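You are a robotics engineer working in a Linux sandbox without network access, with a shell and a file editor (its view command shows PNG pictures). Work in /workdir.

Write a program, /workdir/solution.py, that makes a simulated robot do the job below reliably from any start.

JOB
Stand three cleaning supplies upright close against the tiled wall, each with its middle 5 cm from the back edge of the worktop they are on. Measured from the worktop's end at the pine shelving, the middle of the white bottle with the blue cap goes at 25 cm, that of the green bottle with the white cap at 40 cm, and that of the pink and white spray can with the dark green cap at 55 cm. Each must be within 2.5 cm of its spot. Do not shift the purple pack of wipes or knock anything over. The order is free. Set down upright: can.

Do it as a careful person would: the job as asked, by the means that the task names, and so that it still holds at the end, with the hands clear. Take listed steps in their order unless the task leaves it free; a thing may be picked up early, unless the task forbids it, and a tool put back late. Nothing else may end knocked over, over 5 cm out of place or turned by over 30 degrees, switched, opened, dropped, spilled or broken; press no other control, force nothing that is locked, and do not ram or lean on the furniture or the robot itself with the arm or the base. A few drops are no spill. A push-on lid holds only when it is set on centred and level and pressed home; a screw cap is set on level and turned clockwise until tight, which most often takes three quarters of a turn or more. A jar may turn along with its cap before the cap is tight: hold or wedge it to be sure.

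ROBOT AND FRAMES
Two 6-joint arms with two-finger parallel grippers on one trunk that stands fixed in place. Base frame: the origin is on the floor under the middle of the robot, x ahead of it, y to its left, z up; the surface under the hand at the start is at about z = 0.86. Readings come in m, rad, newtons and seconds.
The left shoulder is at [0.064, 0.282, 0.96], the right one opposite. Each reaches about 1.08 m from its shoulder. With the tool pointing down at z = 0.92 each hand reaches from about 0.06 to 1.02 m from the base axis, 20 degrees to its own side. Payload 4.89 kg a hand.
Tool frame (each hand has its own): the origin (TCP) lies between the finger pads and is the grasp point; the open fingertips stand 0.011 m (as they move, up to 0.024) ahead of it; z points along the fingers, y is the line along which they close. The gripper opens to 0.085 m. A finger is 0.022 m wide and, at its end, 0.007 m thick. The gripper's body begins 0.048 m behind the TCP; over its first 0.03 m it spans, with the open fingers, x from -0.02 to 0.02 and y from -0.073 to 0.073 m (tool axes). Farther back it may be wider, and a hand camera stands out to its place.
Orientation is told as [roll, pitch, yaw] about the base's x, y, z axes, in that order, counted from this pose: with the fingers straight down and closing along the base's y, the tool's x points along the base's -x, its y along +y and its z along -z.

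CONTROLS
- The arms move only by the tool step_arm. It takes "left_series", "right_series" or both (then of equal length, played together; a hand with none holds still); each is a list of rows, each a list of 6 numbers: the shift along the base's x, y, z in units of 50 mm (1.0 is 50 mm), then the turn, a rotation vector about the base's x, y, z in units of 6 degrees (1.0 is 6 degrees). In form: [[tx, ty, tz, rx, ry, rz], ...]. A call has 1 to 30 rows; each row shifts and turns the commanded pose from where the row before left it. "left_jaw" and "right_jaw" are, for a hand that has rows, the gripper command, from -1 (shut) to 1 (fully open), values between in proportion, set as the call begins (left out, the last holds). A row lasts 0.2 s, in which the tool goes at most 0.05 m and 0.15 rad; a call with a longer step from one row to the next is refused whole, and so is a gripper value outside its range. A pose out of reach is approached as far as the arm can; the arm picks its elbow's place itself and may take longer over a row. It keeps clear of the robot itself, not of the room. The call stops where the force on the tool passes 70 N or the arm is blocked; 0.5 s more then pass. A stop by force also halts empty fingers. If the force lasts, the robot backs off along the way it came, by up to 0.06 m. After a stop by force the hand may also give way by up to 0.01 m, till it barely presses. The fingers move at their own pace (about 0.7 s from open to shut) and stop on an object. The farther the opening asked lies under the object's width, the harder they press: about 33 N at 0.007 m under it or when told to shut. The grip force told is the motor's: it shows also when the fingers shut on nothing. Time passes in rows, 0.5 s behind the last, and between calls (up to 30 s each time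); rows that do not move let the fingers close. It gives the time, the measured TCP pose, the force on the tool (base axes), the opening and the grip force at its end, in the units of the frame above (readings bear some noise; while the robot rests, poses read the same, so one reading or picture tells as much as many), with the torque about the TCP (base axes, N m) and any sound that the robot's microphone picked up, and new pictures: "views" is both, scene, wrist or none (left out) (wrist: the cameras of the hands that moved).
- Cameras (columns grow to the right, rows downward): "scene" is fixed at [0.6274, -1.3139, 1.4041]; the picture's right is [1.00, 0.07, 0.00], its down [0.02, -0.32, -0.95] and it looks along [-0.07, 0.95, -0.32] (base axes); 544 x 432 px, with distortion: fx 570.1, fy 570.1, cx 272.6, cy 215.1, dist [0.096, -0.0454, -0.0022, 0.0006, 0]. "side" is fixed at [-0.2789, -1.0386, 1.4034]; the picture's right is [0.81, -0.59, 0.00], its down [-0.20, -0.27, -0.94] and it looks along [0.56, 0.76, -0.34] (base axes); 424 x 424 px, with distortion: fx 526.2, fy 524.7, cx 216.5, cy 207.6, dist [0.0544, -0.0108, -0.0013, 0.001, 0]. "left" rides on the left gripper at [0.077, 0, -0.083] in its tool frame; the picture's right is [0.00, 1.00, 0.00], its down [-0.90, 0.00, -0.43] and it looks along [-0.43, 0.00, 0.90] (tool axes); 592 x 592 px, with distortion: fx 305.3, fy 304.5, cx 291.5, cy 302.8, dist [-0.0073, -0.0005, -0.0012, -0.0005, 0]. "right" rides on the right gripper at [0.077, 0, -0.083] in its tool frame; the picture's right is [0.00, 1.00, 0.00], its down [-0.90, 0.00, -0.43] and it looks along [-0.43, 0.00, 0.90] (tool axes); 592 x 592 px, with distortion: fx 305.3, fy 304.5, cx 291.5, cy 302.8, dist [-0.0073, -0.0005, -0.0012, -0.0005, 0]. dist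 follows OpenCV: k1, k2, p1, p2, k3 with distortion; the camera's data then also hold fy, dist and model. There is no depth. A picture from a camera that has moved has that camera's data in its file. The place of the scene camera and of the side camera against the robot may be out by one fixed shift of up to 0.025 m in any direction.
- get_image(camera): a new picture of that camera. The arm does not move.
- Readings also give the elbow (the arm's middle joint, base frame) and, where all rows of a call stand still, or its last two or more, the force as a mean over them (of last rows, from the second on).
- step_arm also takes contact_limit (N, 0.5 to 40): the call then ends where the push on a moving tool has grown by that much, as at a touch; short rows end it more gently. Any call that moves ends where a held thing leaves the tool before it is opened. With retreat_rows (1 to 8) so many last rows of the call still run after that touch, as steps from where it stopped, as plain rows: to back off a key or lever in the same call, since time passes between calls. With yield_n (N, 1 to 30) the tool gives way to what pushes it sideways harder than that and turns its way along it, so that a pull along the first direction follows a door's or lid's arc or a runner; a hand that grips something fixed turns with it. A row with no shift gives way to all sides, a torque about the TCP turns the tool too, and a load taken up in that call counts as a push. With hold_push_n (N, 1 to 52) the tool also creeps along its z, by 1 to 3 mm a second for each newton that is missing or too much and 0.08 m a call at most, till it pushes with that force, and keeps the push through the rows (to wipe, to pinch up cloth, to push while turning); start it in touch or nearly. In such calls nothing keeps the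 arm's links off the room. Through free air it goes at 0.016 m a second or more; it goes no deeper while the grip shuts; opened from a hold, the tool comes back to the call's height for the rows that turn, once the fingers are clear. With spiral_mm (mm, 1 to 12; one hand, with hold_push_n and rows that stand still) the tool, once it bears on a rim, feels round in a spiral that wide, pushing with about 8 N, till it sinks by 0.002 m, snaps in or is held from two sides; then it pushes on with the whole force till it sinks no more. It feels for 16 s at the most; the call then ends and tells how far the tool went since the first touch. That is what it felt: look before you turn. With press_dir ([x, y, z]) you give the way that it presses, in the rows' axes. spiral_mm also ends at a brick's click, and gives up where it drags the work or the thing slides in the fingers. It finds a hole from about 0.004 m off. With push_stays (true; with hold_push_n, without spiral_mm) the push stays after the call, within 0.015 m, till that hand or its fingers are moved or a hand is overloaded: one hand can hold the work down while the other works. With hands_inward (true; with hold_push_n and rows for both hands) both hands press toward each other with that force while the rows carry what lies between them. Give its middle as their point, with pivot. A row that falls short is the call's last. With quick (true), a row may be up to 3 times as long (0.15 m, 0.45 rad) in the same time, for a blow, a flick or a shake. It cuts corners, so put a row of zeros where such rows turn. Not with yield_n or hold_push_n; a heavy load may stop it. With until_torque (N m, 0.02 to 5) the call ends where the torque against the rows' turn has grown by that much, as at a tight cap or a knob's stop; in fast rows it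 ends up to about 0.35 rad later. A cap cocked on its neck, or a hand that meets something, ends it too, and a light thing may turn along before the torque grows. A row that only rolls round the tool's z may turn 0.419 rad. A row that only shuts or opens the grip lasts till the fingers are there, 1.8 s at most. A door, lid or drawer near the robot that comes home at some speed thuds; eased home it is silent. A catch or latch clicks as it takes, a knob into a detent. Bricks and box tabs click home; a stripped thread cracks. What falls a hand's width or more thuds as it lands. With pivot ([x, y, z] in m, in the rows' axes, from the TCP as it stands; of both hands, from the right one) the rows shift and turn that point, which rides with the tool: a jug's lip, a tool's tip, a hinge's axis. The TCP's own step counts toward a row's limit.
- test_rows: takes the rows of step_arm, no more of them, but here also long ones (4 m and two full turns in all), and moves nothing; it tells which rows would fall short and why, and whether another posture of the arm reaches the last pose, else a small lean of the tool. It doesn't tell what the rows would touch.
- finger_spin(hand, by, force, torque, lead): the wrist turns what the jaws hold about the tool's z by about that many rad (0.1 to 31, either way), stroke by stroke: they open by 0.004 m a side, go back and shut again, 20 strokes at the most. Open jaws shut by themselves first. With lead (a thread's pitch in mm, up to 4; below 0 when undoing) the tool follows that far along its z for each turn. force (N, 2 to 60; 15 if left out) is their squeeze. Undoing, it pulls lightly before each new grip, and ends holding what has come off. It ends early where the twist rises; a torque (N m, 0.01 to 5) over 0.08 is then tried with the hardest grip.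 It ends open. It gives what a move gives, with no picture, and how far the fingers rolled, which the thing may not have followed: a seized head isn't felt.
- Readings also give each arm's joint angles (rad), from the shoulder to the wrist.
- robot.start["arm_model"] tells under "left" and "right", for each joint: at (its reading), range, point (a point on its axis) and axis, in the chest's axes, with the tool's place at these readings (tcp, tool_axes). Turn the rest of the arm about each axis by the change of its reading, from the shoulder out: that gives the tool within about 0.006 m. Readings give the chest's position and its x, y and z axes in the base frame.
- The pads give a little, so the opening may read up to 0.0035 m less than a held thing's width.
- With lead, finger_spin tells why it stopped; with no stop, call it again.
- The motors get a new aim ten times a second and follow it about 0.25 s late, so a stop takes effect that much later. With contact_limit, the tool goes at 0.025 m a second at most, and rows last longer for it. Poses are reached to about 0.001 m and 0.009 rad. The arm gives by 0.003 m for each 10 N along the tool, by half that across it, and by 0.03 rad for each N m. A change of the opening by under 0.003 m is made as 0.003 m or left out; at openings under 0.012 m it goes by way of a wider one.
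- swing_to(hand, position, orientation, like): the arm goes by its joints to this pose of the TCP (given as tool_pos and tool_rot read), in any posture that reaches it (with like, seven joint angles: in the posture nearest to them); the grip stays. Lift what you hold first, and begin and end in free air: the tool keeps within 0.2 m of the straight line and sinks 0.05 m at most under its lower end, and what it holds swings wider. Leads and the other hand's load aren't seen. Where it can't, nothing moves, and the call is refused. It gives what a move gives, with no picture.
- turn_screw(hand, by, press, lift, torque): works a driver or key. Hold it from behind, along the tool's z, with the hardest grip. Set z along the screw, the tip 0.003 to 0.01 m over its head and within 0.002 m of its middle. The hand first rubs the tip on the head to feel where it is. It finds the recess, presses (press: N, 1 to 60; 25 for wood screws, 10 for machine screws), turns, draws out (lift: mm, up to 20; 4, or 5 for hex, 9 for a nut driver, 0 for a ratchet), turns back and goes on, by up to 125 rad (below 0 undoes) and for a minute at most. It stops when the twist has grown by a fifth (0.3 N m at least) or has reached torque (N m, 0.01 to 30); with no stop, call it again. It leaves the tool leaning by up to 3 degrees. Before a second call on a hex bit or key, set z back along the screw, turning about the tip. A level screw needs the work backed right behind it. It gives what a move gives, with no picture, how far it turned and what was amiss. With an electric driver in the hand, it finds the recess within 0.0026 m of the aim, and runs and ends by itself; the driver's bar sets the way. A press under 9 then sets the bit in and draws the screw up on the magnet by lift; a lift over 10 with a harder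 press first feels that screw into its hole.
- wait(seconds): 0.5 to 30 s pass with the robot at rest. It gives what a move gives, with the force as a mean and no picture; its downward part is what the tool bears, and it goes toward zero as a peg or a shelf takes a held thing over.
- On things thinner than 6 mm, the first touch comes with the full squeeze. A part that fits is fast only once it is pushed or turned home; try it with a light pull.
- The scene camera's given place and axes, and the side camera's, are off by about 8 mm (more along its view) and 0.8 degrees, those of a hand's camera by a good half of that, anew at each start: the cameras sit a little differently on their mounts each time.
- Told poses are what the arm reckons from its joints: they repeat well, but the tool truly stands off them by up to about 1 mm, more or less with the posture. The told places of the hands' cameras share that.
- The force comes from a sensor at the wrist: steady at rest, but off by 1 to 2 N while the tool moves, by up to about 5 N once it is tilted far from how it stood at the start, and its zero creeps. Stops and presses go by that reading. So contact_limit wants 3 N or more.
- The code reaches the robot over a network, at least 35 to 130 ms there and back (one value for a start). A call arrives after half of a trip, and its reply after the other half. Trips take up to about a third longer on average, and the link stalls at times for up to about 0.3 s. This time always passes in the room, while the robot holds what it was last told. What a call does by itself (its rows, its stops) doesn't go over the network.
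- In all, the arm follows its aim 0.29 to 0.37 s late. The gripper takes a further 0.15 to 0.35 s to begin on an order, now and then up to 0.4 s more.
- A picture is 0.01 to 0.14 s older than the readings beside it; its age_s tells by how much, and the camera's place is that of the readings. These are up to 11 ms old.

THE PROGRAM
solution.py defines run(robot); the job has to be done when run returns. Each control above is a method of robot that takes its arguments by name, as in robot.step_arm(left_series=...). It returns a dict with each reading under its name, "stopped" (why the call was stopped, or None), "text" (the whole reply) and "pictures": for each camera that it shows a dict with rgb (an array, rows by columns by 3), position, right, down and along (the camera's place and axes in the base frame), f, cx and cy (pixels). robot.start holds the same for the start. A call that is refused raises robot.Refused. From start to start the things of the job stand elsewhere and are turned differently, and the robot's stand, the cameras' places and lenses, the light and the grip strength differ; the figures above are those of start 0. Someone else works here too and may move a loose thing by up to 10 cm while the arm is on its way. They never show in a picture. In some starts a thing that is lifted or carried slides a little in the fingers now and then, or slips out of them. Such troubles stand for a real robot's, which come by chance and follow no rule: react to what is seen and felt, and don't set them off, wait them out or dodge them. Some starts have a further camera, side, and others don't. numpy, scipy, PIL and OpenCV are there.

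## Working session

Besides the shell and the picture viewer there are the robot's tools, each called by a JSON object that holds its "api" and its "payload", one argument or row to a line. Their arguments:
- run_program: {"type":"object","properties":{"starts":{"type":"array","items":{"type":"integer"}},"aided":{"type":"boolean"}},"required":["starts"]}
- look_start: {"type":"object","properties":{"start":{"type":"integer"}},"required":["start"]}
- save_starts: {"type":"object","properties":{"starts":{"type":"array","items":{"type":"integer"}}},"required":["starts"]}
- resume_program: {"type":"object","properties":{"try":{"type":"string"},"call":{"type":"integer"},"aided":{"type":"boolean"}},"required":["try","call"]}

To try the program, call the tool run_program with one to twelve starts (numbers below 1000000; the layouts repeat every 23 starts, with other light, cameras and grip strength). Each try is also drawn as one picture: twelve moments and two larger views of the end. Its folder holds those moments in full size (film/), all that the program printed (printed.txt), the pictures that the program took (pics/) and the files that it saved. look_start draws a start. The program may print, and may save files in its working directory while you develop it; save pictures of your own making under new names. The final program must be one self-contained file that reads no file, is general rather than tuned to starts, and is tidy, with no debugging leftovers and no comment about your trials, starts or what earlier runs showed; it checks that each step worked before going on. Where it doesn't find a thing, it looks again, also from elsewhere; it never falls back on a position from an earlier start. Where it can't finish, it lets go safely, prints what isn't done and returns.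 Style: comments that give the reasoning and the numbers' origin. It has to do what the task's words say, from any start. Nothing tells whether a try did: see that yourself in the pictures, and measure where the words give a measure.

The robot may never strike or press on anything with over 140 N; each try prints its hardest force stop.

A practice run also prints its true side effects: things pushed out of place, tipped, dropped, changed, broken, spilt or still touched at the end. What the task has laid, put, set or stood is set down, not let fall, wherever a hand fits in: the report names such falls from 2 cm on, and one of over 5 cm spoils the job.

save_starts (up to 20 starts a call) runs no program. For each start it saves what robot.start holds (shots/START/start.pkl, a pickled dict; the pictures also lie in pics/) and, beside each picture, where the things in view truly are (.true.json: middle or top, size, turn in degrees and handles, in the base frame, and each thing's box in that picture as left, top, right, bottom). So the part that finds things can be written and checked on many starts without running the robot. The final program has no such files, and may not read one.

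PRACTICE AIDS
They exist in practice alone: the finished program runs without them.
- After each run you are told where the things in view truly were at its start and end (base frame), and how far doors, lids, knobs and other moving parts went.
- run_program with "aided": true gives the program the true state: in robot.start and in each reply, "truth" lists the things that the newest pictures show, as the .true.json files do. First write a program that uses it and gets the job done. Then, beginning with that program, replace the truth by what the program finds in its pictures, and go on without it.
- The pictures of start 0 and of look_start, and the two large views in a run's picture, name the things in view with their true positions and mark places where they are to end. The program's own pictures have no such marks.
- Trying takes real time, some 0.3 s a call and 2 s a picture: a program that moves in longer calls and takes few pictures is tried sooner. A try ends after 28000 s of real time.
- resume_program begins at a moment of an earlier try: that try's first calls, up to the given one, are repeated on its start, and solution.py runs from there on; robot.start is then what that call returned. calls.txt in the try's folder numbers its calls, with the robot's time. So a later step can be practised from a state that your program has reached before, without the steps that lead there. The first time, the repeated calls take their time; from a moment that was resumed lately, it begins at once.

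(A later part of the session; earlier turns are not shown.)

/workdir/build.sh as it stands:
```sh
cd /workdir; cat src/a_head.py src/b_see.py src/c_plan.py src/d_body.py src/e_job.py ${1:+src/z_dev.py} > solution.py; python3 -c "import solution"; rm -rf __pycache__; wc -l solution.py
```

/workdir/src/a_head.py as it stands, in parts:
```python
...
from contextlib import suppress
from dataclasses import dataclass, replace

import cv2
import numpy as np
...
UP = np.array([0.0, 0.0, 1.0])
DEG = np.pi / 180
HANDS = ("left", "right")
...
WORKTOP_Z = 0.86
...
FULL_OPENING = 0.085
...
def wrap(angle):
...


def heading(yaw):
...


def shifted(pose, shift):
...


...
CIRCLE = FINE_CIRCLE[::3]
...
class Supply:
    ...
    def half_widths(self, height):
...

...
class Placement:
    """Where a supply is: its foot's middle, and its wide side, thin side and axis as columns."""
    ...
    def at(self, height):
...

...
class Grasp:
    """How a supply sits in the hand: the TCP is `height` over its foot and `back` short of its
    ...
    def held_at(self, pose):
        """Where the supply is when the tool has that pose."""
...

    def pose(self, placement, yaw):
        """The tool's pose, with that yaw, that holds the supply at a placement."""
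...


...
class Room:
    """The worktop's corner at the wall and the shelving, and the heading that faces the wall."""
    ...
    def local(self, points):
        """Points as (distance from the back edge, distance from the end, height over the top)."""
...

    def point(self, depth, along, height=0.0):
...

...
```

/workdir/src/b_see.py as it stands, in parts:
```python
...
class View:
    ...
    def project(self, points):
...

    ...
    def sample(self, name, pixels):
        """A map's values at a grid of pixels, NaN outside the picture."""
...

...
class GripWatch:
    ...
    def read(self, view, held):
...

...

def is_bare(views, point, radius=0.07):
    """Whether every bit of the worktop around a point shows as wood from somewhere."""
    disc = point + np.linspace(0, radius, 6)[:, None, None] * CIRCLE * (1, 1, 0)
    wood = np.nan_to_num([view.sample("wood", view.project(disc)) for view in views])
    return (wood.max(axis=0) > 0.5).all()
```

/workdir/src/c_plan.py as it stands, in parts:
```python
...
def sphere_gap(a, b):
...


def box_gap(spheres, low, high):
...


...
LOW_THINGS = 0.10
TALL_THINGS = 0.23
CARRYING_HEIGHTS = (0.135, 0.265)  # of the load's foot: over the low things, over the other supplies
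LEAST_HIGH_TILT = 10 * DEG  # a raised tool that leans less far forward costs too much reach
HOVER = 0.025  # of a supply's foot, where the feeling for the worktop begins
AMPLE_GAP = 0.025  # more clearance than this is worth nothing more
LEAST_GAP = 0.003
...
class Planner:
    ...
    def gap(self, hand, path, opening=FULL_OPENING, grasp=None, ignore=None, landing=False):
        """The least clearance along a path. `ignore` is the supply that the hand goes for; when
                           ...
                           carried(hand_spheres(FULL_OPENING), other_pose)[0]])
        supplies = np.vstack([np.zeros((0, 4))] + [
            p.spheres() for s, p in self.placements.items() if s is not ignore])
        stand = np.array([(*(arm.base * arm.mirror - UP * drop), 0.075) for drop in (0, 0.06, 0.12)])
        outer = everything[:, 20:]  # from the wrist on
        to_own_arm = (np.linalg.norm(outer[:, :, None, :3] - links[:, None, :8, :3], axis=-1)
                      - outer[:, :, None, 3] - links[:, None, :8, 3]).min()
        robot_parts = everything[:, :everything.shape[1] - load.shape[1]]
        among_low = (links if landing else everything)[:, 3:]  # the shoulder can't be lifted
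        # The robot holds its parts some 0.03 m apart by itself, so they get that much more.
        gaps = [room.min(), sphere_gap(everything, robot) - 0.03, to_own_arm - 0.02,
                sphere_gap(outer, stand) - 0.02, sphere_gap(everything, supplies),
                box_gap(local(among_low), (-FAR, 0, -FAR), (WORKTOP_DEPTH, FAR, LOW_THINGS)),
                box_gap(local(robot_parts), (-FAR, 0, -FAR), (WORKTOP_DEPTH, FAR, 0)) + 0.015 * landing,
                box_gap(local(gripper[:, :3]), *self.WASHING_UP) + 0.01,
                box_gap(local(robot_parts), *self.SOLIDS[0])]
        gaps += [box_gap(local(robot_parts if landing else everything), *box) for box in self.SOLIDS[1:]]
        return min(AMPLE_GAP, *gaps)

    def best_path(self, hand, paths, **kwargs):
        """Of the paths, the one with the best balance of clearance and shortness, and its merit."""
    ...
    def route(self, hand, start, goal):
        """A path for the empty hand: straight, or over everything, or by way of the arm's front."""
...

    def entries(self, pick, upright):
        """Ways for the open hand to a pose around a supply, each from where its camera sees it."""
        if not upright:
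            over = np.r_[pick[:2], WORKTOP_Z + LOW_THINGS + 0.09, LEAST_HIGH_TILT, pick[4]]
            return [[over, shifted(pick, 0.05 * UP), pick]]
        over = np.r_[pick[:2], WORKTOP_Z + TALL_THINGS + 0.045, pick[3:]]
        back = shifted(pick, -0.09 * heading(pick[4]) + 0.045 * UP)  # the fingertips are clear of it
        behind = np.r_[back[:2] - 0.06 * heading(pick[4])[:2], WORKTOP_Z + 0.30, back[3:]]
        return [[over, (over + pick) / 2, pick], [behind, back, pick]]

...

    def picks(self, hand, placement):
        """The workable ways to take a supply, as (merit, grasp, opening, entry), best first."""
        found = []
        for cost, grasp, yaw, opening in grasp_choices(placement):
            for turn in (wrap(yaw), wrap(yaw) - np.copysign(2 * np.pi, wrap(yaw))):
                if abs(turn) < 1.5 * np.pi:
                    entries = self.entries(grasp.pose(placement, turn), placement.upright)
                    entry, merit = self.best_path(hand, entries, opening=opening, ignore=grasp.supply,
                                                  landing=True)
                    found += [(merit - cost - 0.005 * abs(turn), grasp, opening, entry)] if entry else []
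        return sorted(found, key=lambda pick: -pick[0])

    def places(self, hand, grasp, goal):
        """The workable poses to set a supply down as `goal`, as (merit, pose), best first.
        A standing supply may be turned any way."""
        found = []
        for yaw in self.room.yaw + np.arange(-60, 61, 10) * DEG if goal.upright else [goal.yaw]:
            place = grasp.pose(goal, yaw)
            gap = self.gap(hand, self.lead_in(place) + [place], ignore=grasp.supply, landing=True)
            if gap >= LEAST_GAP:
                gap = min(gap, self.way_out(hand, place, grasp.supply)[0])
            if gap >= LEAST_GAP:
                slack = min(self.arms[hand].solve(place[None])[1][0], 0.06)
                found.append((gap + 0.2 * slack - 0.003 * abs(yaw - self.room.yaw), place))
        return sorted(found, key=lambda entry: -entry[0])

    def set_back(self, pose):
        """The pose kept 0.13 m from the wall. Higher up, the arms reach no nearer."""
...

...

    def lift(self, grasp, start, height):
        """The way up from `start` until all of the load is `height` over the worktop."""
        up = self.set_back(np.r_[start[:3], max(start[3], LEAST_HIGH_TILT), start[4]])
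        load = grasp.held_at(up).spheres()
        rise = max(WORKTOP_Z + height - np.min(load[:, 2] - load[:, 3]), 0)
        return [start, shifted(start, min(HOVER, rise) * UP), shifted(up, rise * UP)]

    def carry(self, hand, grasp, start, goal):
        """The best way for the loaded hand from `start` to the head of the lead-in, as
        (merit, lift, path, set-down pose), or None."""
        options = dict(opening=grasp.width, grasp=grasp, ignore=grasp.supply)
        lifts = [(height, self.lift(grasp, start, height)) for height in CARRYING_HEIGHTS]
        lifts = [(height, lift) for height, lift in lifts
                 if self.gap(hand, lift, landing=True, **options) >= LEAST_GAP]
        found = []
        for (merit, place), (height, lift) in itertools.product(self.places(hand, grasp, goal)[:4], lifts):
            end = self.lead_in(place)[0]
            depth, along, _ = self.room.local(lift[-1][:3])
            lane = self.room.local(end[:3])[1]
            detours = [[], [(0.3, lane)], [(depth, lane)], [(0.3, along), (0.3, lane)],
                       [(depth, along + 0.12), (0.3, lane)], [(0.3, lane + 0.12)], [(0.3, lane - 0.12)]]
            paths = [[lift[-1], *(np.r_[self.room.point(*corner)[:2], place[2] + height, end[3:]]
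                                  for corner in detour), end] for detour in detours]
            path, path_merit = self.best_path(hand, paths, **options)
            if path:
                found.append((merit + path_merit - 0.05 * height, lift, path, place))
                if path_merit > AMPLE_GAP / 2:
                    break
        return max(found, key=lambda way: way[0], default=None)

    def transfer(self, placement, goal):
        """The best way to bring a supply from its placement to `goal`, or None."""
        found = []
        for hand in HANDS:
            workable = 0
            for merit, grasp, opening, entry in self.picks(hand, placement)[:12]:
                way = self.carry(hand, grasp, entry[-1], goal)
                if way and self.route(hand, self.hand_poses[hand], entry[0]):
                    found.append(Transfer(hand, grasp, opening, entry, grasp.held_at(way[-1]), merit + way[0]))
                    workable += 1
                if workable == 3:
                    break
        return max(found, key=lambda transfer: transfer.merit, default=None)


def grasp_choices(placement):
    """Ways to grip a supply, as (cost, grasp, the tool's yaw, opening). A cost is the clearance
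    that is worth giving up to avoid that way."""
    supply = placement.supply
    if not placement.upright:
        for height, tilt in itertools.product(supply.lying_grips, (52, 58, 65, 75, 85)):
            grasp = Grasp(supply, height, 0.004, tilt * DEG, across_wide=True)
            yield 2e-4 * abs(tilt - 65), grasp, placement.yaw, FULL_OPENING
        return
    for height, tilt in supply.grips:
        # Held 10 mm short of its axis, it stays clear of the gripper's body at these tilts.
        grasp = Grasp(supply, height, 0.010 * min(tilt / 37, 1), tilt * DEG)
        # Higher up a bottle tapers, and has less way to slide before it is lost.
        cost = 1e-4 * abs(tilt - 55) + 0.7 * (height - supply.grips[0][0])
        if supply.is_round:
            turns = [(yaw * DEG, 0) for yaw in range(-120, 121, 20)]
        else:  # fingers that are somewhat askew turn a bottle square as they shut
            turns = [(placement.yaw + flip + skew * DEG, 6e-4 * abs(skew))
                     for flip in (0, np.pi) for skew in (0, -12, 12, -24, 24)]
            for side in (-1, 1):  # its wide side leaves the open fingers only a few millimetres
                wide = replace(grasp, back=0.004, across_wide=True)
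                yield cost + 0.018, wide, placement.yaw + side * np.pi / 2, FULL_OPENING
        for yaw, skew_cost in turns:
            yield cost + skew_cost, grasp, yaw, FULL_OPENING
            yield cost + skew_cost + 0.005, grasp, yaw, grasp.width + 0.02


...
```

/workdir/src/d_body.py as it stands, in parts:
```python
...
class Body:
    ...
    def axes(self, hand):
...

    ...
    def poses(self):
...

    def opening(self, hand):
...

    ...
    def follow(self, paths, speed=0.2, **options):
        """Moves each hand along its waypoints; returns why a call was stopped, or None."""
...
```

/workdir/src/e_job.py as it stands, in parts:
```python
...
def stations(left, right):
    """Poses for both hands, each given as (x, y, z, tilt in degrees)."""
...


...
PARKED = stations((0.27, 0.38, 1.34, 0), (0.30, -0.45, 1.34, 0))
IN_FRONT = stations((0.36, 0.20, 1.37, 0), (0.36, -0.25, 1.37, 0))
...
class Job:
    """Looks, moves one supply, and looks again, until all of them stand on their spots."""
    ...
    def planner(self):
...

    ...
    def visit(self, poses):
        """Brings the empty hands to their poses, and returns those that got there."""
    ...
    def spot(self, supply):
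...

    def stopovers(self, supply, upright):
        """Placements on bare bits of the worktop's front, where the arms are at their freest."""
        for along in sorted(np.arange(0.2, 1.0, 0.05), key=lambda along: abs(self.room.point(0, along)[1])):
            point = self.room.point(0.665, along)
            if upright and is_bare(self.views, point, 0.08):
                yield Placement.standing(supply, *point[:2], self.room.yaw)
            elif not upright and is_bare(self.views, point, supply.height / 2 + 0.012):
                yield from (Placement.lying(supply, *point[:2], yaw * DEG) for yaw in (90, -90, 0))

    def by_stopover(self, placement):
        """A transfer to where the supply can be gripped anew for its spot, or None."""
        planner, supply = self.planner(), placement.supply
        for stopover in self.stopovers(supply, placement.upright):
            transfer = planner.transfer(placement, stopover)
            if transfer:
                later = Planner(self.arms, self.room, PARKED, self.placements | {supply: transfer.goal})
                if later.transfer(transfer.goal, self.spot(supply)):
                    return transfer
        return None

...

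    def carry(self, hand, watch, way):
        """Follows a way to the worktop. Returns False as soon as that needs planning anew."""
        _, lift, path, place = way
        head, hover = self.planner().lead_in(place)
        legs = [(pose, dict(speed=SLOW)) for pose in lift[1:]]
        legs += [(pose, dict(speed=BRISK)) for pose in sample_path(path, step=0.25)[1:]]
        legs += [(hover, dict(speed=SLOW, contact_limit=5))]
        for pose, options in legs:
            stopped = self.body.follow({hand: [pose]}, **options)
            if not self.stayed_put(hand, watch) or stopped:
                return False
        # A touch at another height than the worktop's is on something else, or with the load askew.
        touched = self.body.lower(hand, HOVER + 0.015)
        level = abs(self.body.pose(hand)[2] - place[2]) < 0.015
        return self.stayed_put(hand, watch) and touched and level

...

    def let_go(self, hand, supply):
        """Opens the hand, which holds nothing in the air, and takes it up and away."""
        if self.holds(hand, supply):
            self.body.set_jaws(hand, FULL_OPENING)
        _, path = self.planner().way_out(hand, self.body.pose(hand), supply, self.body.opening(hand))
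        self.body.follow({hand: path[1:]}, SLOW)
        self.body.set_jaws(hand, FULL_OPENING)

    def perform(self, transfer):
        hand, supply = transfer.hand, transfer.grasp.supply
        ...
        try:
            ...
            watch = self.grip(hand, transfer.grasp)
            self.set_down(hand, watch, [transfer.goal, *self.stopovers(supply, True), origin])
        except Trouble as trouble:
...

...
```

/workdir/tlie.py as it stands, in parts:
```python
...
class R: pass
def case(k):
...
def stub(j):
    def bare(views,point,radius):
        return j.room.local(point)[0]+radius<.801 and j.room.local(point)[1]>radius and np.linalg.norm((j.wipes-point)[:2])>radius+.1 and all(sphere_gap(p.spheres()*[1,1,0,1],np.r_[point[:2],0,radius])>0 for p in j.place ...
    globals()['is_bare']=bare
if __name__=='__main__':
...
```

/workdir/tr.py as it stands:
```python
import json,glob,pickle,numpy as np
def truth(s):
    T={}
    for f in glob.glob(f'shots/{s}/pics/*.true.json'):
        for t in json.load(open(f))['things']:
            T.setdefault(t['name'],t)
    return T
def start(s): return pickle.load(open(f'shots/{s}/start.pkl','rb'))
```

```bash
cd /workdir; cat > tlie2.py <<'E'
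import sys
src0=open('tlie.py').read().split("if __name__")[0]; exec(src0)
NAMES='reach robot own stand supplies low top washing wall shelf door jar jug'.split()
def why(P,g): return 'ok' if g>=LEAST_GAP else '%s%d'%('IK' if isinstance(P.last,tuple) else NAMES[P.last.argmin()],g*1e3)
for k in map(int,sys.argv[1:]):
    j,u,s=case(k); stub(j); p=j.placements[u]; P=j.planner()
    print(k,'L%d bk%.2f %s d%.2f a%.2f y%d'%(s,j.room.x,u.name[:5],*j.room.local(p.at(.11))[:2],p.yaw/DEG))
    for h in HANDS:
        o=[]
        for cost,g,yaw,op in grasp_choices(p):
            best=None
            for turn in (wrap(yaw), wrap(yaw) - np.copysign(2 * np.pi, wrap(yaw))):
                if abs(turn)>1.5*np.pi: continue
                pick=g.pose(p,turn)
                a=why(P,P.gap(h,[pick],op,ignore=u,landing=True))
                if a!='ok': r=(0,'P:'+a)
                else:
                    a=why(P,max((P.gap(h,e,op,ignore=u,landing=True) for e in P.entries(pick,False))))
                    if a!='ok': r=(1,'E:'+a)
                    else:
                        a=why(P,P.gap(h,P.lift(g,pick,.135),g.width,g,u,True))
                        if a!='ok': r=(2,'L:'+a)
                        elif not P.route(h,PARKED[h],P.entries(pick,False)[0][0]): r=(3,'route')
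                        elif not P.places(h,g,j.spot(u)): r=(4,'noplace')
                        elif not P.carry(h,g,pick,j.spot(u)): r=(5,'nocarry')
                        else: r=(6,'OK')
                best=max(best or r,r)
            o.append('%d/%d %s'%(g.height*1e3,g.tilt/DEG,best[1]))
        print('  ',h[0],' | '.join(o))
E
python3 tlie2.py -1 -9 50 13 44 12 54 55 56 24 23 36 29 0 27 5 49
```

```text
-1 L0 bk0.99 white d0.21 a0.44 y-121
   l 110/52 P:low-7 | 110/58 P:low0 | 110/65 E:IK-18 | 110/75 E:IK-18 | 110/85 E:IK-18
   r 110/52 P:jug-51 | 110/58 P:jug-63 | 110/65 P:jug-44 | 110/75 P:jug-11 | 110/85 E:IK-18
-9 L9 bk1.04 green d0.19 a0.50 y59
   l 65/52 P:IK-60 | 65/58 P:IK-61 | 65/65 P:IK-64 | 65/75 P:IK-68 | 65/85 P:IK-74 | 115/52 P:IK-63 | 115/58 P:IK-63 | 115/65 P:IK-64 | 115/75 P:IK-66 | 115/85 P:IK-69
   r 65/52 P:IK-24 | 65/58 P:IK-18 | 65/65 P:supplies-1 | 65/75 noplace | 65/85 P:jug1 | 115/52 P:IK-65 | 115/58 P:IK-45 | 115/65 P:IK-22 | 115/75 P:supplies-11 | 115/85 noplace
50 L17 bk0.99 spray d0.23 a0.51 y-156
   l 110/52 P:supplies-6 | 110/58 P:supplies-11 | 110/65 P:supplies-20 | 110/75 P:supplies-38 | 110/85 P:IK-1
   r 110/52 P:IK-1 | 110/58 P:reach0 | 110/65 P:jug-6 | 110/75 P:jug-33 | 110/85 P:jug-7
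13 L20 bk0.99 spray d0.26 a0.61 y-150
   l 110/52 P:jug-17 | 110/58 P:jug-24 | 110/65 P:jug-8 | 110/75 E:IK-50 | 110/85 E:IK-50
   r 110/52 P:jug-14 | 110/58 P:jug-14 | 110/65 P:jug-3 | 110/75 P:jug-6 | 110/85 P:jug-12
44 L15 bk0.99 white d0.29 a0.52 y41
   l 110/52 P:low-7 | 110/58 P:low0 | 110/65 E:IK-18 | 110/75 E:IK-18 | 110/85 E:IK-18
   r 110/52 P:low-7 | 110/58 P:low0 | 110/65 noplace | 110/75 noplace | 110/85 noplace
12 L14 bk0.99 white d0.30 a0.26 y61
   l 110/52 P:shelf-78 | 110/58 P:shelf-62 | 110/65 P:shelf-46 | 110/75 P:shelf-24 | 110/85 P:shelf0
   r 110/52 P:IK-65 | 110/58 P:IK-41 | 110/65 P:IK-18 | 110/75 noplace | 110/85 noplace
54 L7 bk0.99 white d0.39 a0.55 y-128
   l 110/52 P:washing-28 | 110/58 P:washing-22 | 110/65 P:washing-16 | 110/75 P:washing-11 | 110/85 P:washing-8
   r 110/52 P:washing-28 | 110/58 P:washing-22 | 110/65 P:washing-16 | 110/75 P:washing-11 | 110/85 P:washing-8
55 L22 bk0.99 spray d0.40 a0.57 y73
   l 110/52 P:washing-23 | 110/58 P:washing-17 | 110/65 P:washing-11 | 110/75 P:washing-6 | 110/85 P:washing-3
   r 110/52 P:washing-23 | 110/58 P:washing-17 | 110/65 P:washing-11 | 110/75 P:washing-6 | 110/85 P:washing-3
56 L8 bk1.04 spray d0.43 a0.26 y38
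   l 110/52 P:shelf-40 | 110/58 P:shelf-30 | 110/65 P:shelf-16 | 110/75 P:washing-6 | 110/85 P:washing-3
   r 110/52 P:IK-18 | 110/58 P:supplies-24 | 110/65 P:washing-11 | 110/75 P:washing-6 | 110/85 P:washing-3
24 L8 bk1.04 white d0.45 a0.46 y134
   l 110/52 P:IK-5 | 110/58 P:IK-5 | 110/65 P:IK-4 | 110/75 P:IK-4 | 110/85 P:IK-5
   r 110/52 P:washing-28 | 110/58 P:washing-22 | 110/65 P:washing-16 | 110/75 P:washing-11 | 110/85 P:washing-8
23 L0 bk0.99 spray d0.51 a0.63 y-107
   l 110/52 P:low-2 | 110/58 P:washing0 | 110/65 P:washing0 | 110/75 P:washing0 | 110/85 P:washing0
   r 110/52 P:low-2 | 110/58 P:washing0 | 110/65 P:washing0 | 110/75 P:washing0 | 110/85 P:washing0
36 L8 bk1.04 white d0.53 a0.43 y12
   l 110/52 P:washing-28 | 110/58 P:washing-22 | 110/65 P:washing-16 | 110/75 P:washing-10 | 110/85 P:washing0
   r 110/52 P:washing-28 | 110/58 P:washing-22 | 110/65 P:washing-16 | 110/75 P:washing-10 | 110/85 P:washing0
29 L21 bk0.99 white d0.61 a0.49 y173
   l 110/52 P:low-7 | 110/58 P:low0 | 110/65 noplace | 110/75 noplace | 110/85 noplace
   r 110/52 P:supplies-30 | 110/58 P:supplies-32 | 110/65 P:supplies-32 | 110/75 P:supplies-13 | 110/85 noplace
0 L19 bk0.99 green d0.62 a0.67 y38
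   l 65/52 P:low-6 | 65/58 P:low1 | 65/65 E:robot-6 | 65/75 E:robot-6 | 65/85 E:robot-6 | 115/52 P:low-6 | 115/58 P:low1 | 115/65 noplace | 115/75 noplace | 115/85 noplace
   r 65/52 P:low-6 | 65/58 P:low1 | 65/65 noplace | 65/75 noplace | 65/85 noplace | 115/52 P:low-6 | 115/58 P:low1 | 115/65 noplace | 115/75 noplace | 115/85 noplace
27 L0 bk0.99 spray d0.71 a0.59 y-176
   l 110/52 P:robot-66 | 110/58 P:robot-50 | 110/65 P:robot-27 | 110/75 L:robot0 | 110/85 L:robot0
   r 110/52 P:IK-14 | 110/58 P:IK-9 | 110/65 P:IK-3 | 110/75 E:reach0 | 110/85 E:reach0
5 L15 bk0.99 spray d0.73 a0.66 y123
   l 110/52 P:IK-8 | 110/58 P:IK-8 | 110/65 P:IK-7 | 110/75 P:IK-7 | 110/85 P:IK-8
   r 110/52 P:IK-1 | 110/58 P:IK-1 | 110/65 P:IK-1 | 110/75 P:reach0 | 110/85 P:reach2
49 L0 bk0.99 green d0.74 a0.42 y-139
   l 65/52 P:low-6 | 65/58 P:low1 | 65/65 noplace | 65/75 noplace | 65/85 noplace | 115/52 P:low-4 | 115/58 P:low2 | 115/65 noplace | 115/75 noplace | 115/85 noplace
   r 65/52 P:IK-11 | 65/58 P:IK-11 | 65/65 P:IK-11 | 65/75 P:IK-12 | 65/85 P:IK-12 | 115/52 P:IK-9 | 115/58 P:IK-9 | 115/65 P:IK-9 | 115/75 P:IK-10 | 115/85 P:IK-11
```

```bash
cd /workdir; python3 - <<'E'
p='src/c_plan.py'; s=open(p).read()
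s=s.replace('''LEAST_HIGH_TILT = 10 * DEG  # a raised tool that leans less far forward costs too much reach
''','')
old=s[s.index("    def entries(self, pick, upright):"):s.index("    def picks(self, hand, placement):")]
new='''    def leanings(self, hand, pose):
        """The pose as it is, and leaning more away from the shoulder, which gains reach higher up."""
        out = pose[:3] - self.arms[hand].base * self.arms[hand].mirror
        least = 20 * DEG * np.cos(pose[4] - np.arctan2(out[1], out[0]))
        return [pose] + [np.r_[pose[:3], least, pose[4]]] * int((least - pose[3]) * least > 0)

    def entries(self, hand, pick, upright):
        """Ways for the open hand to a pose around a supply, each from where its camera sees it."""
        if not upright:
            over = np.r_[pick[:2], WORKTOP_Z + LOW_THINGS + 0.07, pick[3:]]
            return [[pose, shifted(pick, 0.05 * UP), pick] for pose in self.leanings(hand, over)]
        over = np.r_[pick[:2], WORKTOP_Z + TALL_THINGS + 0.045, pick[3:]]
        back = shifted(pick, -0.09 * heading(pick[4]) + 0.045 * UP)  # the fingertips are clear of it
        behind = np.r_[back[:2] - 0.06 * heading(pick[4])[:2], WORKTOP_Z + 0.30, back[3:]]
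        return [[over, (over + pick) / 2, pick], [behind, back, pick]]

    def way_out(self, hand, pose, placement, opening=FULL_OPENING):
        """The clearest way up from a pose at a supply, as (gap, path): an entry in reverse."""
        paths = [entry[::-1] for entry in self.entries(hand, pose, placement.upright)]
        gaps = [self.gap(hand, path, opening, ignore=placement.supply, landing=True) for path in paths]
        return max(gaps), paths[np.argmax(gaps)]

    @cache
'''
s=s.replace(old,new)
s=s.replace("self.entries(grasp.pose(placement, turn), placement.upright)","self.entries(hand, grasp.pose(placement, turn), placement.upright)")
s=s.replace("self.way_out(hand, place, grasp.supply)","self.way_out(hand, place, goal)")
old=s[s.index("    def lift(self, grasp, start, height):"):s.index("    def carry(self, hand")]
new='''    def lift(self, hand, grasp, start, height):
        """The way up from `start` until all of the load is `height` over the worktop, or None."""
        paths = []
        for up in self.leanings(hand, self.set_back(start)):
            load = grasp.held_at(up).spheres()
            rise = max(WORKTOP_Z + height - np.min(load[:, 2] - load[:, 3]), 0)
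            paths.append([start, shifted(start, min(HOVER, rise) * UP), shifted(up, rise * UP)])
        return self.best_path(hand, paths, opening=grasp.width, grasp=grasp, ignore=grasp.supply, landing=True)[0]

'''
s=s.replace(old,new)
s=s.replace('''        lifts = [(height, self.lift(grasp, start, height)) for height in CARRYING_HEIGHTS]
        lifts = [(height, lift) for height, lift in lifts
                 if self.gap(hand, lift, landing=True, **options) >= LEAST_GAP]
''','''        lifts = [(height, lift) for height in CARRYING_HEIGHTS if (lift := self.lift(hand, grasp, start, height))]
''')
s=s.replace("among_low = (links if landing else everything)[:, 3:]  # the shoulder can't be lifted","among_low = links[:, 3:-2] if landing else everything[:, 3:]  # the shoulder can't be lifted")
s=s.replace("box_gap(local(gripper[:, :3]), *self.WASHING_UP) + 0.01,","box_gap(local(gripper[:, :3]), *self.WASHING_UP) + (0.04 if stooping else 0.01),")
s=s.replace("        among_low = links","        stooping = poses[:, 2].min() < WORKTOP_Z + 0.05  # for a supply that lies\n        among_low = links")
s=s.replace("itertools.product(supply.lying_grips, (52, 58, 65, 75, 85))","itertools.product(supply.lying_grips, (52, 58, 65, 78, 90, 102, 115))")
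s=s.replace("self.picks(hand, placement)[:12]","self.picks(hand, placement)[:20]")
open(p,'w').write(s)
p='src/a_head.py'; s=open(p).read()
s=s.replace("from dataclasses import dataclass, replace\n","from dataclasses import dataclass, replace\nfrom functools import cache\n")
open(p,'w').write(s)
p='src/b_see.py'; s=open(p).read()
s=s[:s.index("def is_bare(")]+'''def is_bare(views, placement, leaving):
    """Whether the worktop under a placement, and 0.04 m around it, shows as wood from somewhere.
    What the supply itself covers where it is `leaving` from is free as well."""
    spheres = placement.spheres()
    rings = (spheres[:, None, :3] + (spheres[:, None, 3:] + margin) * CIRCLE for margin in (-0.01, 0.015, 0.04))
    points = np.vstack(list(rings)) * (1, 1, 0) + WORKTOP_Z * UP
    wood = np.nan_to_num([view.sample("wood", view.project(points)) for view in views]).max(axis=0) > 0.5
    covered = cdist(points[..., :2].reshape(-1, 2), leaving.spheres()[:, :2]).min(axis=1) < 0.045
    return (wood.ravel() | covered).all()
'''
open(p,'w').write(s)
p='src/e_job.py'; s=open(p).read()
old=s[s.index("    def stopovers(self, supply, upright):"):s.index("    def by_stopover")]
new='''    def stopovers(self, placement, upright):
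        """Placements for a supply on bare bits of the worktop's front, where the arms are freest."""
        kind, turns = (Placement.standing, [0]) if upright else (Placement.lying, [90, -90, 45, -45])
        alongs = sorted(np.arange(0.2, 0.9, 0.075), key=lambda along: abs(self.room.point(0, along)[1]))
        for turn, along in itertools.product(turns, alongs):
            stopover = kind(placement.supply, *self.room.point(0.64, along)[:2], self.room.yaw + turn * DEG)
            if is_bare(self.views, stopover, placement):
                yield stopover

'''
s=s.replace(old,new)
s=s.replace("self.stopovers(supply, placement.upright)","self.stopovers(placement, placement.upright)").replace("self.stopovers(supply, True)","self.stopovers(origin, True)")
s=s.replace("    def let_go(self, hand, supply):","    def let_go(self, hand, supply):")
s=s.replace("way_out(hand, self.body.pose(hand), supply, self.body.opening(hand))","way_out(hand, self.body.pose(hand), self.placements[supply], self.body.opening(hand))")
open(p,'w').write(s)
p='tlie.py'; s=open(p).read()
old=s[s.index("    def bare("):s.index("    globals()['is_bare']")]
new='''    def bare(views,placement,leaving):
        sp=placement.spheres()*[1,1,0,1]+[0,0,0,.04]; loc=j.room.local(sp[:,:3])
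        return (loc[:,0]+sp[:,3]).max()<.8 and (loc[:,1]-sp[:,3]).min()>0 and sphere_gap(sp,np.r_[j.wipes[:2],0,.1])>0 and all(sphere_gap(p.spheres()*[1,1,0,1],sp)>0 for p in j.placements.values() if p.supply is not leaving.supply)
'''
s=s.replace(old,new); open(p,'w').write(s)
p='tlie2.py'; s=open(p).read()
s=s.replace("P.entries(pick,False)","P.entries(h,pick,False)").replace("a=why(P,P.gap(h,P.lift(g,pick,.135),g.width,g,u,True))","a=why(P,1 if P.lift(h,g,pick,.135) else -1)")
open(p,'w').write(s)
E
(python3 tlie.py 0 30 > /tmp/a.txt &  (python3 tlie.py k -1 -9; python3 tlie.py 30 60) > /tmp/b.txt; wait); cat /tmp/a.txt /tmp/b.txt | sort -k1,1 -k6,6
```

```text
FAIL 28 L15 bk0.99 spray d0.10 a0.32 y135 others []: wR(h140 t55) gR(h120 t55) 4s
FAIL 4 L16 bk1.04 spray d0.18 a0.64 y15 others []: gL(h120 t55) wL(h145 t47) 3s
FAIL 7 L21 bk0.99 green d0.26 a0.64 y-178 others ['s']: wR(h140 t55) 1s
FAIL 8 L16 bk1.04 white d0.31 a0.18 y-7 others ['g']: sR(h135 t56) 1s
ok   3 L18 bk1.04 white d0.12 a0.38 y-7 others []: wR(h110 t115)>lie90 wR(h110 t58) 1s
ok   53 L17 bk0.99 white d0.13 a0.52 y114 others ['g']: wR(h110 t52) 0s
ok   -9 L9 bk1.04 green d0.19 a0.50 y59 others []: gR(h65 t78)>lie90 gR(h115 t52) 2s
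ok   59 L18 bk1.04 green d0.19 a0.22 y-177 others ['s']: gR(h115 t58)>lie90 gR(h115 t52) 2s
ok   -1 L0 bk0.99 white d0.21 a0.44 y-121 others ['g']: wR(h110 t90)>lie90 wR(h110 t52) 2s
ok   17 L17 bk0.99 spray d0.21 a0.35 y-25 others ['w']: sR(h110 t90)>lie90 sR(h110 t58) 1s
ok   50 L17 bk0.99 spray d0.23 a0.51 y-156 others []: gR(h120 t55) wR(h140 t55) sL(h110 t52)>lie-90 sR(h110 t52) 6s
ok   13 L20 bk0.99 spray d0.26 a0.61 y-150 others []: sR(h110 t102)>lie45 sR(h110 t58) 1s
ok   1 L10 bk0.99 green d0.27 a0.38 y117 others []: gR(h115 t52) 2s
ok   19 L13 bk0.99 green d0.27 a0.55 y101 others ['s']: gL(h115 t58) 1s
ok   37 L3 bk0.99 spray d0.28 a0.39 y173 others ['w', 'g']: sR(h110 t58) 1s
ok   44 L15 bk0.99 white d0.29 a0.52 y41 others ['g']: wR(h110 t52) 0s
ok   12 L14 bk0.99 white d0.30 a0.26 y61 others ['g', 's']: wR(h110 t78)>lie90 wR(h110 t52) 2s
ok   11 L3 bk0.99 white d0.31 a0.42 y58 others ['s']: wL(h110 t58) 0s
ok   57 L1 bk0.99 spray d0.33 a0.22 y-25 others ['w']: sL(h110 t52)>lie90 sR(h110 t58) 2s
ok   54 L7 bk0.99 white d0.39 a0.55 y-128 others ['g']: wL(h110 t58) 1s
ok   34 L1 bk0.99 white d0.40 a0.59 y137 others ['g']: wR(h110 t90)>lie90 wL(h110 t52) 1s
ok   55 L22 bk0.99 spray d0.40 a0.57 y73 others ['g']: sR(h110 t58) 1s
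ok   10 L17 bk0.99 spray d0.41 a0.20 y68 others ['w']: sR(h110 t90)>lie90 sR(h110 t58) 2s
ok   45 L21 bk0.99 green d0.41 a0.59 y106 others []: gL(h115 t58) 1s
ok   56 L8 bk1.04 spray d0.43 a0.26 y38 others ['w']: sR(h110 t78)>lie90 sR(h110 t52) 1s
ok   52 L22 bk0.99 green d0.44 a0.70 y-36 others ['s']: gL(h65 t78)>lie90 gL(h115 t52) 3s
ok   15 L21 bk0.99 spray d0.45 a0.20 y78 others ['g']: sR(h110 t58) 0s
ok   24 L8 bk1.04 white d0.45 a0.46 y134 others []: wR(h110 t58) 0s
ok   39 L22 bk0.99 green d0.46 a0.59 y-125 others ['s']: gR(h115 t58) 2s
ok   33 L20 bk0.99 green d0.47 a0.34 y92 others ['s']: gR(h65 t90)>lie90 gR(h115 t52) 4s
ok   43 L11 bk0.99 green d0.47 a0.26 y90 others ['w']: gR(h115 t58) 2s
ok   2 L19 bk0.99 white d0.48 a0.56 y-112 others ['s']: wL(h110 t58) 1s
ok   16 L12 bk1.04 green d0.49 a0.14 y134 others ['w', 's']: gL(h115 t90)>lie90 gL(h115 t52) 2s
ok   21 L6 bk0.99 spray d0.49 a0.71 y-27 others []: sR(h110 t78)>lie90 sR(h110 t58) 1s
ok   14 L3 bk0.99 spray d0.50 a0.45 y94 others ['w']: gL(h120 t55) sL(h110 t52) 2s
ok   23 L0 bk0.99 spray d0.51 a0.63 y-107 others ['g']: sR(h110 t58) 1s
ok   48 L2 bk0.99 green d0.51 a0.64 y32 others []: gR(h115 t58) 1s
ok   31 L12 bk1.04 spray d0.53 a0.14 y-161 others ['w']: sR(h110 t78)>lie90 sR(h110 t58) 2s
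ok   36 L8 bk1.04 white d0.53 a0.43 y12 others ['s']: wR(h110 t58) 0s
ok   40 L12 bk1.04 spray d0.53 a0.67 y-8 others []: sR(h110 t78)>lie90 sR(h110 t58) 1s
ok   32 L20 bk0.99 white d0.54 a0.70 y168 others ['g', 's']: wL(h110 t58) 1s
ok   9 L9 bk1.04 spray d0.56 a0.67 y129 others ['w', 'g']: sR(h110 t52) 1s
ok   25 L11 bk0.99 white d0.60 a0.20 y-98 others ['g', 's']: wL(h110 t58) 1s
ok   30 L2 bk0.99 white d0.60 a0.64 y-62 others ['g']: wR(h110 t52) 1s
ok   42 L2 bk0.99 spray d0.60 a0.20 y-17 others ['w']: sR(h110 t52) 1s
ok   51 L8 bk1.04 spray d0.60 a0.25 y110 others ['w', 'g']: sR(h110 t52) 1s
ok   29 L21 bk0.99 white d0.61 a0.49 y173 others ['s']: wL(h110 t52) 1s
ok   0 L19 bk0.99 green d0.62 a0.67 y38 others ['w', 's']: gL(h115 t52) 1s
ok   26 L19 bk0.99 green d0.62 a0.45 y48 others ['w']: gR(h115 t52) 1s
ok   22 L17 bk0.99 green d0.64 a0.15 y19 others ['w']: gR(h115 t52) 1s
ok   41 L15 bk0.99 spray d0.64 a0.33 y4 others ['g']: sR(h110 t65) 0s
ok   58 L11 bk0.99 white d0.64 a0.21 y-70 others ['g', 's']: wR(h110 t52) 1s
ok   47 L2 bk0.99 spray d0.65 a0.43 y-115 others ['g']: sR(h110 t58) 1s
ok   35 L2 bk0.99 green d0.68 a0.61 y145 others ['w']: gR(h115 t52) 3s
ok   38 L5 bk0.99 green d0.70 a0.15 y120 others ['w']: gR(h65 t65)>lie90 gL(h115 t58) 3s
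ok   46 L11 bk0.99 spray d0.70 a0.17 y46 others ['w', 'g']: sR(h110 t52) 1s
ok   27 L0 bk0.99 spray d0.71 a0.59 y-176 others ['w', 'g']: sR(h110 t78)>lie90 sR(h110 t58) 2s
ok   18 L20 bk0.99 green d0.73 a0.46 y51 others ['s']: gL(h115 t52) 1s
ok   5 L15 bk0.99 spray d0.73 a0.66 y123 others []: sR(h110 t90)>lie90 sR(h110 t58) 1s
ok   20 L20 bk0.99 white d0.74 a0.54 y-18 others ['g']: wL(h110 t58) 1s
ok   49 L0 bk0.99 green d0.74 a0.42 y-139 others []: gL(h115 t65)>lie90 gR(h115 t52) 3s
ok   6 L10 bk0.99 green d0.74 a0.50 y62 others ['w', 's']: gL(h115 t52) 1s
```

```bash
cd /workdir; python3 - <<'E'
p='src/c_plan.py'; s=open(p).read()
s=s.replace('''            grasp = Grasp(supply, height, 0.004, tilt * DEG, across_wide=True)
''','''            back = supply.half_widths(height)[1] - 0.019  # keeps it 6 mm off the gripper's body
            grasp = Grasp(supply, height, back, tilt * DEG, across_wide=True)
''')
open(p,'w').write(s)
E
cat > src/x_collect.py <<'E'

import pickle
def run(robot):
    j=Job(robot); b=j.body; log=[]
    w=[t for t in robot.start['truth'] if t['name']=='kitchen unit worktop'][0]['top']; j.room=Room(w[0]+.4,w[1]+.65,0); T={}
    def shot(hs,tag):
        for h in hs:
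            r=robot.get_image(camera=h); T.update({t['name']:t for t in r.get('truth') or []})
            log.append(dict(tag=tag,hand=h,pic=r['pictures'][h],pose=b.pose(h),axes=b.axes(h),truth=dict(T)))
        if len(hs)<2: print(tag,hs)
    st=lambda d,a,z,t: stations(*((*j.room.point(d,x,z),t) for x in a))
    b.follow({h:[shifted(p,.09*UP)] for h,p in b.poses().items()}); b.follow({h:[p] for h,p in IN_FRONT.items()}); shot(HANDS,'front')
    shot(j.visit(st(.42,(.22,.62),.40,22)),'near')
    shot(j.visit(st(.24,(.22,.58),.30,25)),'close')
    shot(j.visit(st(.50,(.18,.58),.30,0)),'down')
    pickle.dump(dict(log=log,room=(j.room.x,j.room.y)),open('log.pkl','wb'))
E
cat src/a_head.py src/b_see.py src/c_plan.py src/d_body.py src/e_job.py src/x_collect.py > solution.py
```

```text
(no output)
```

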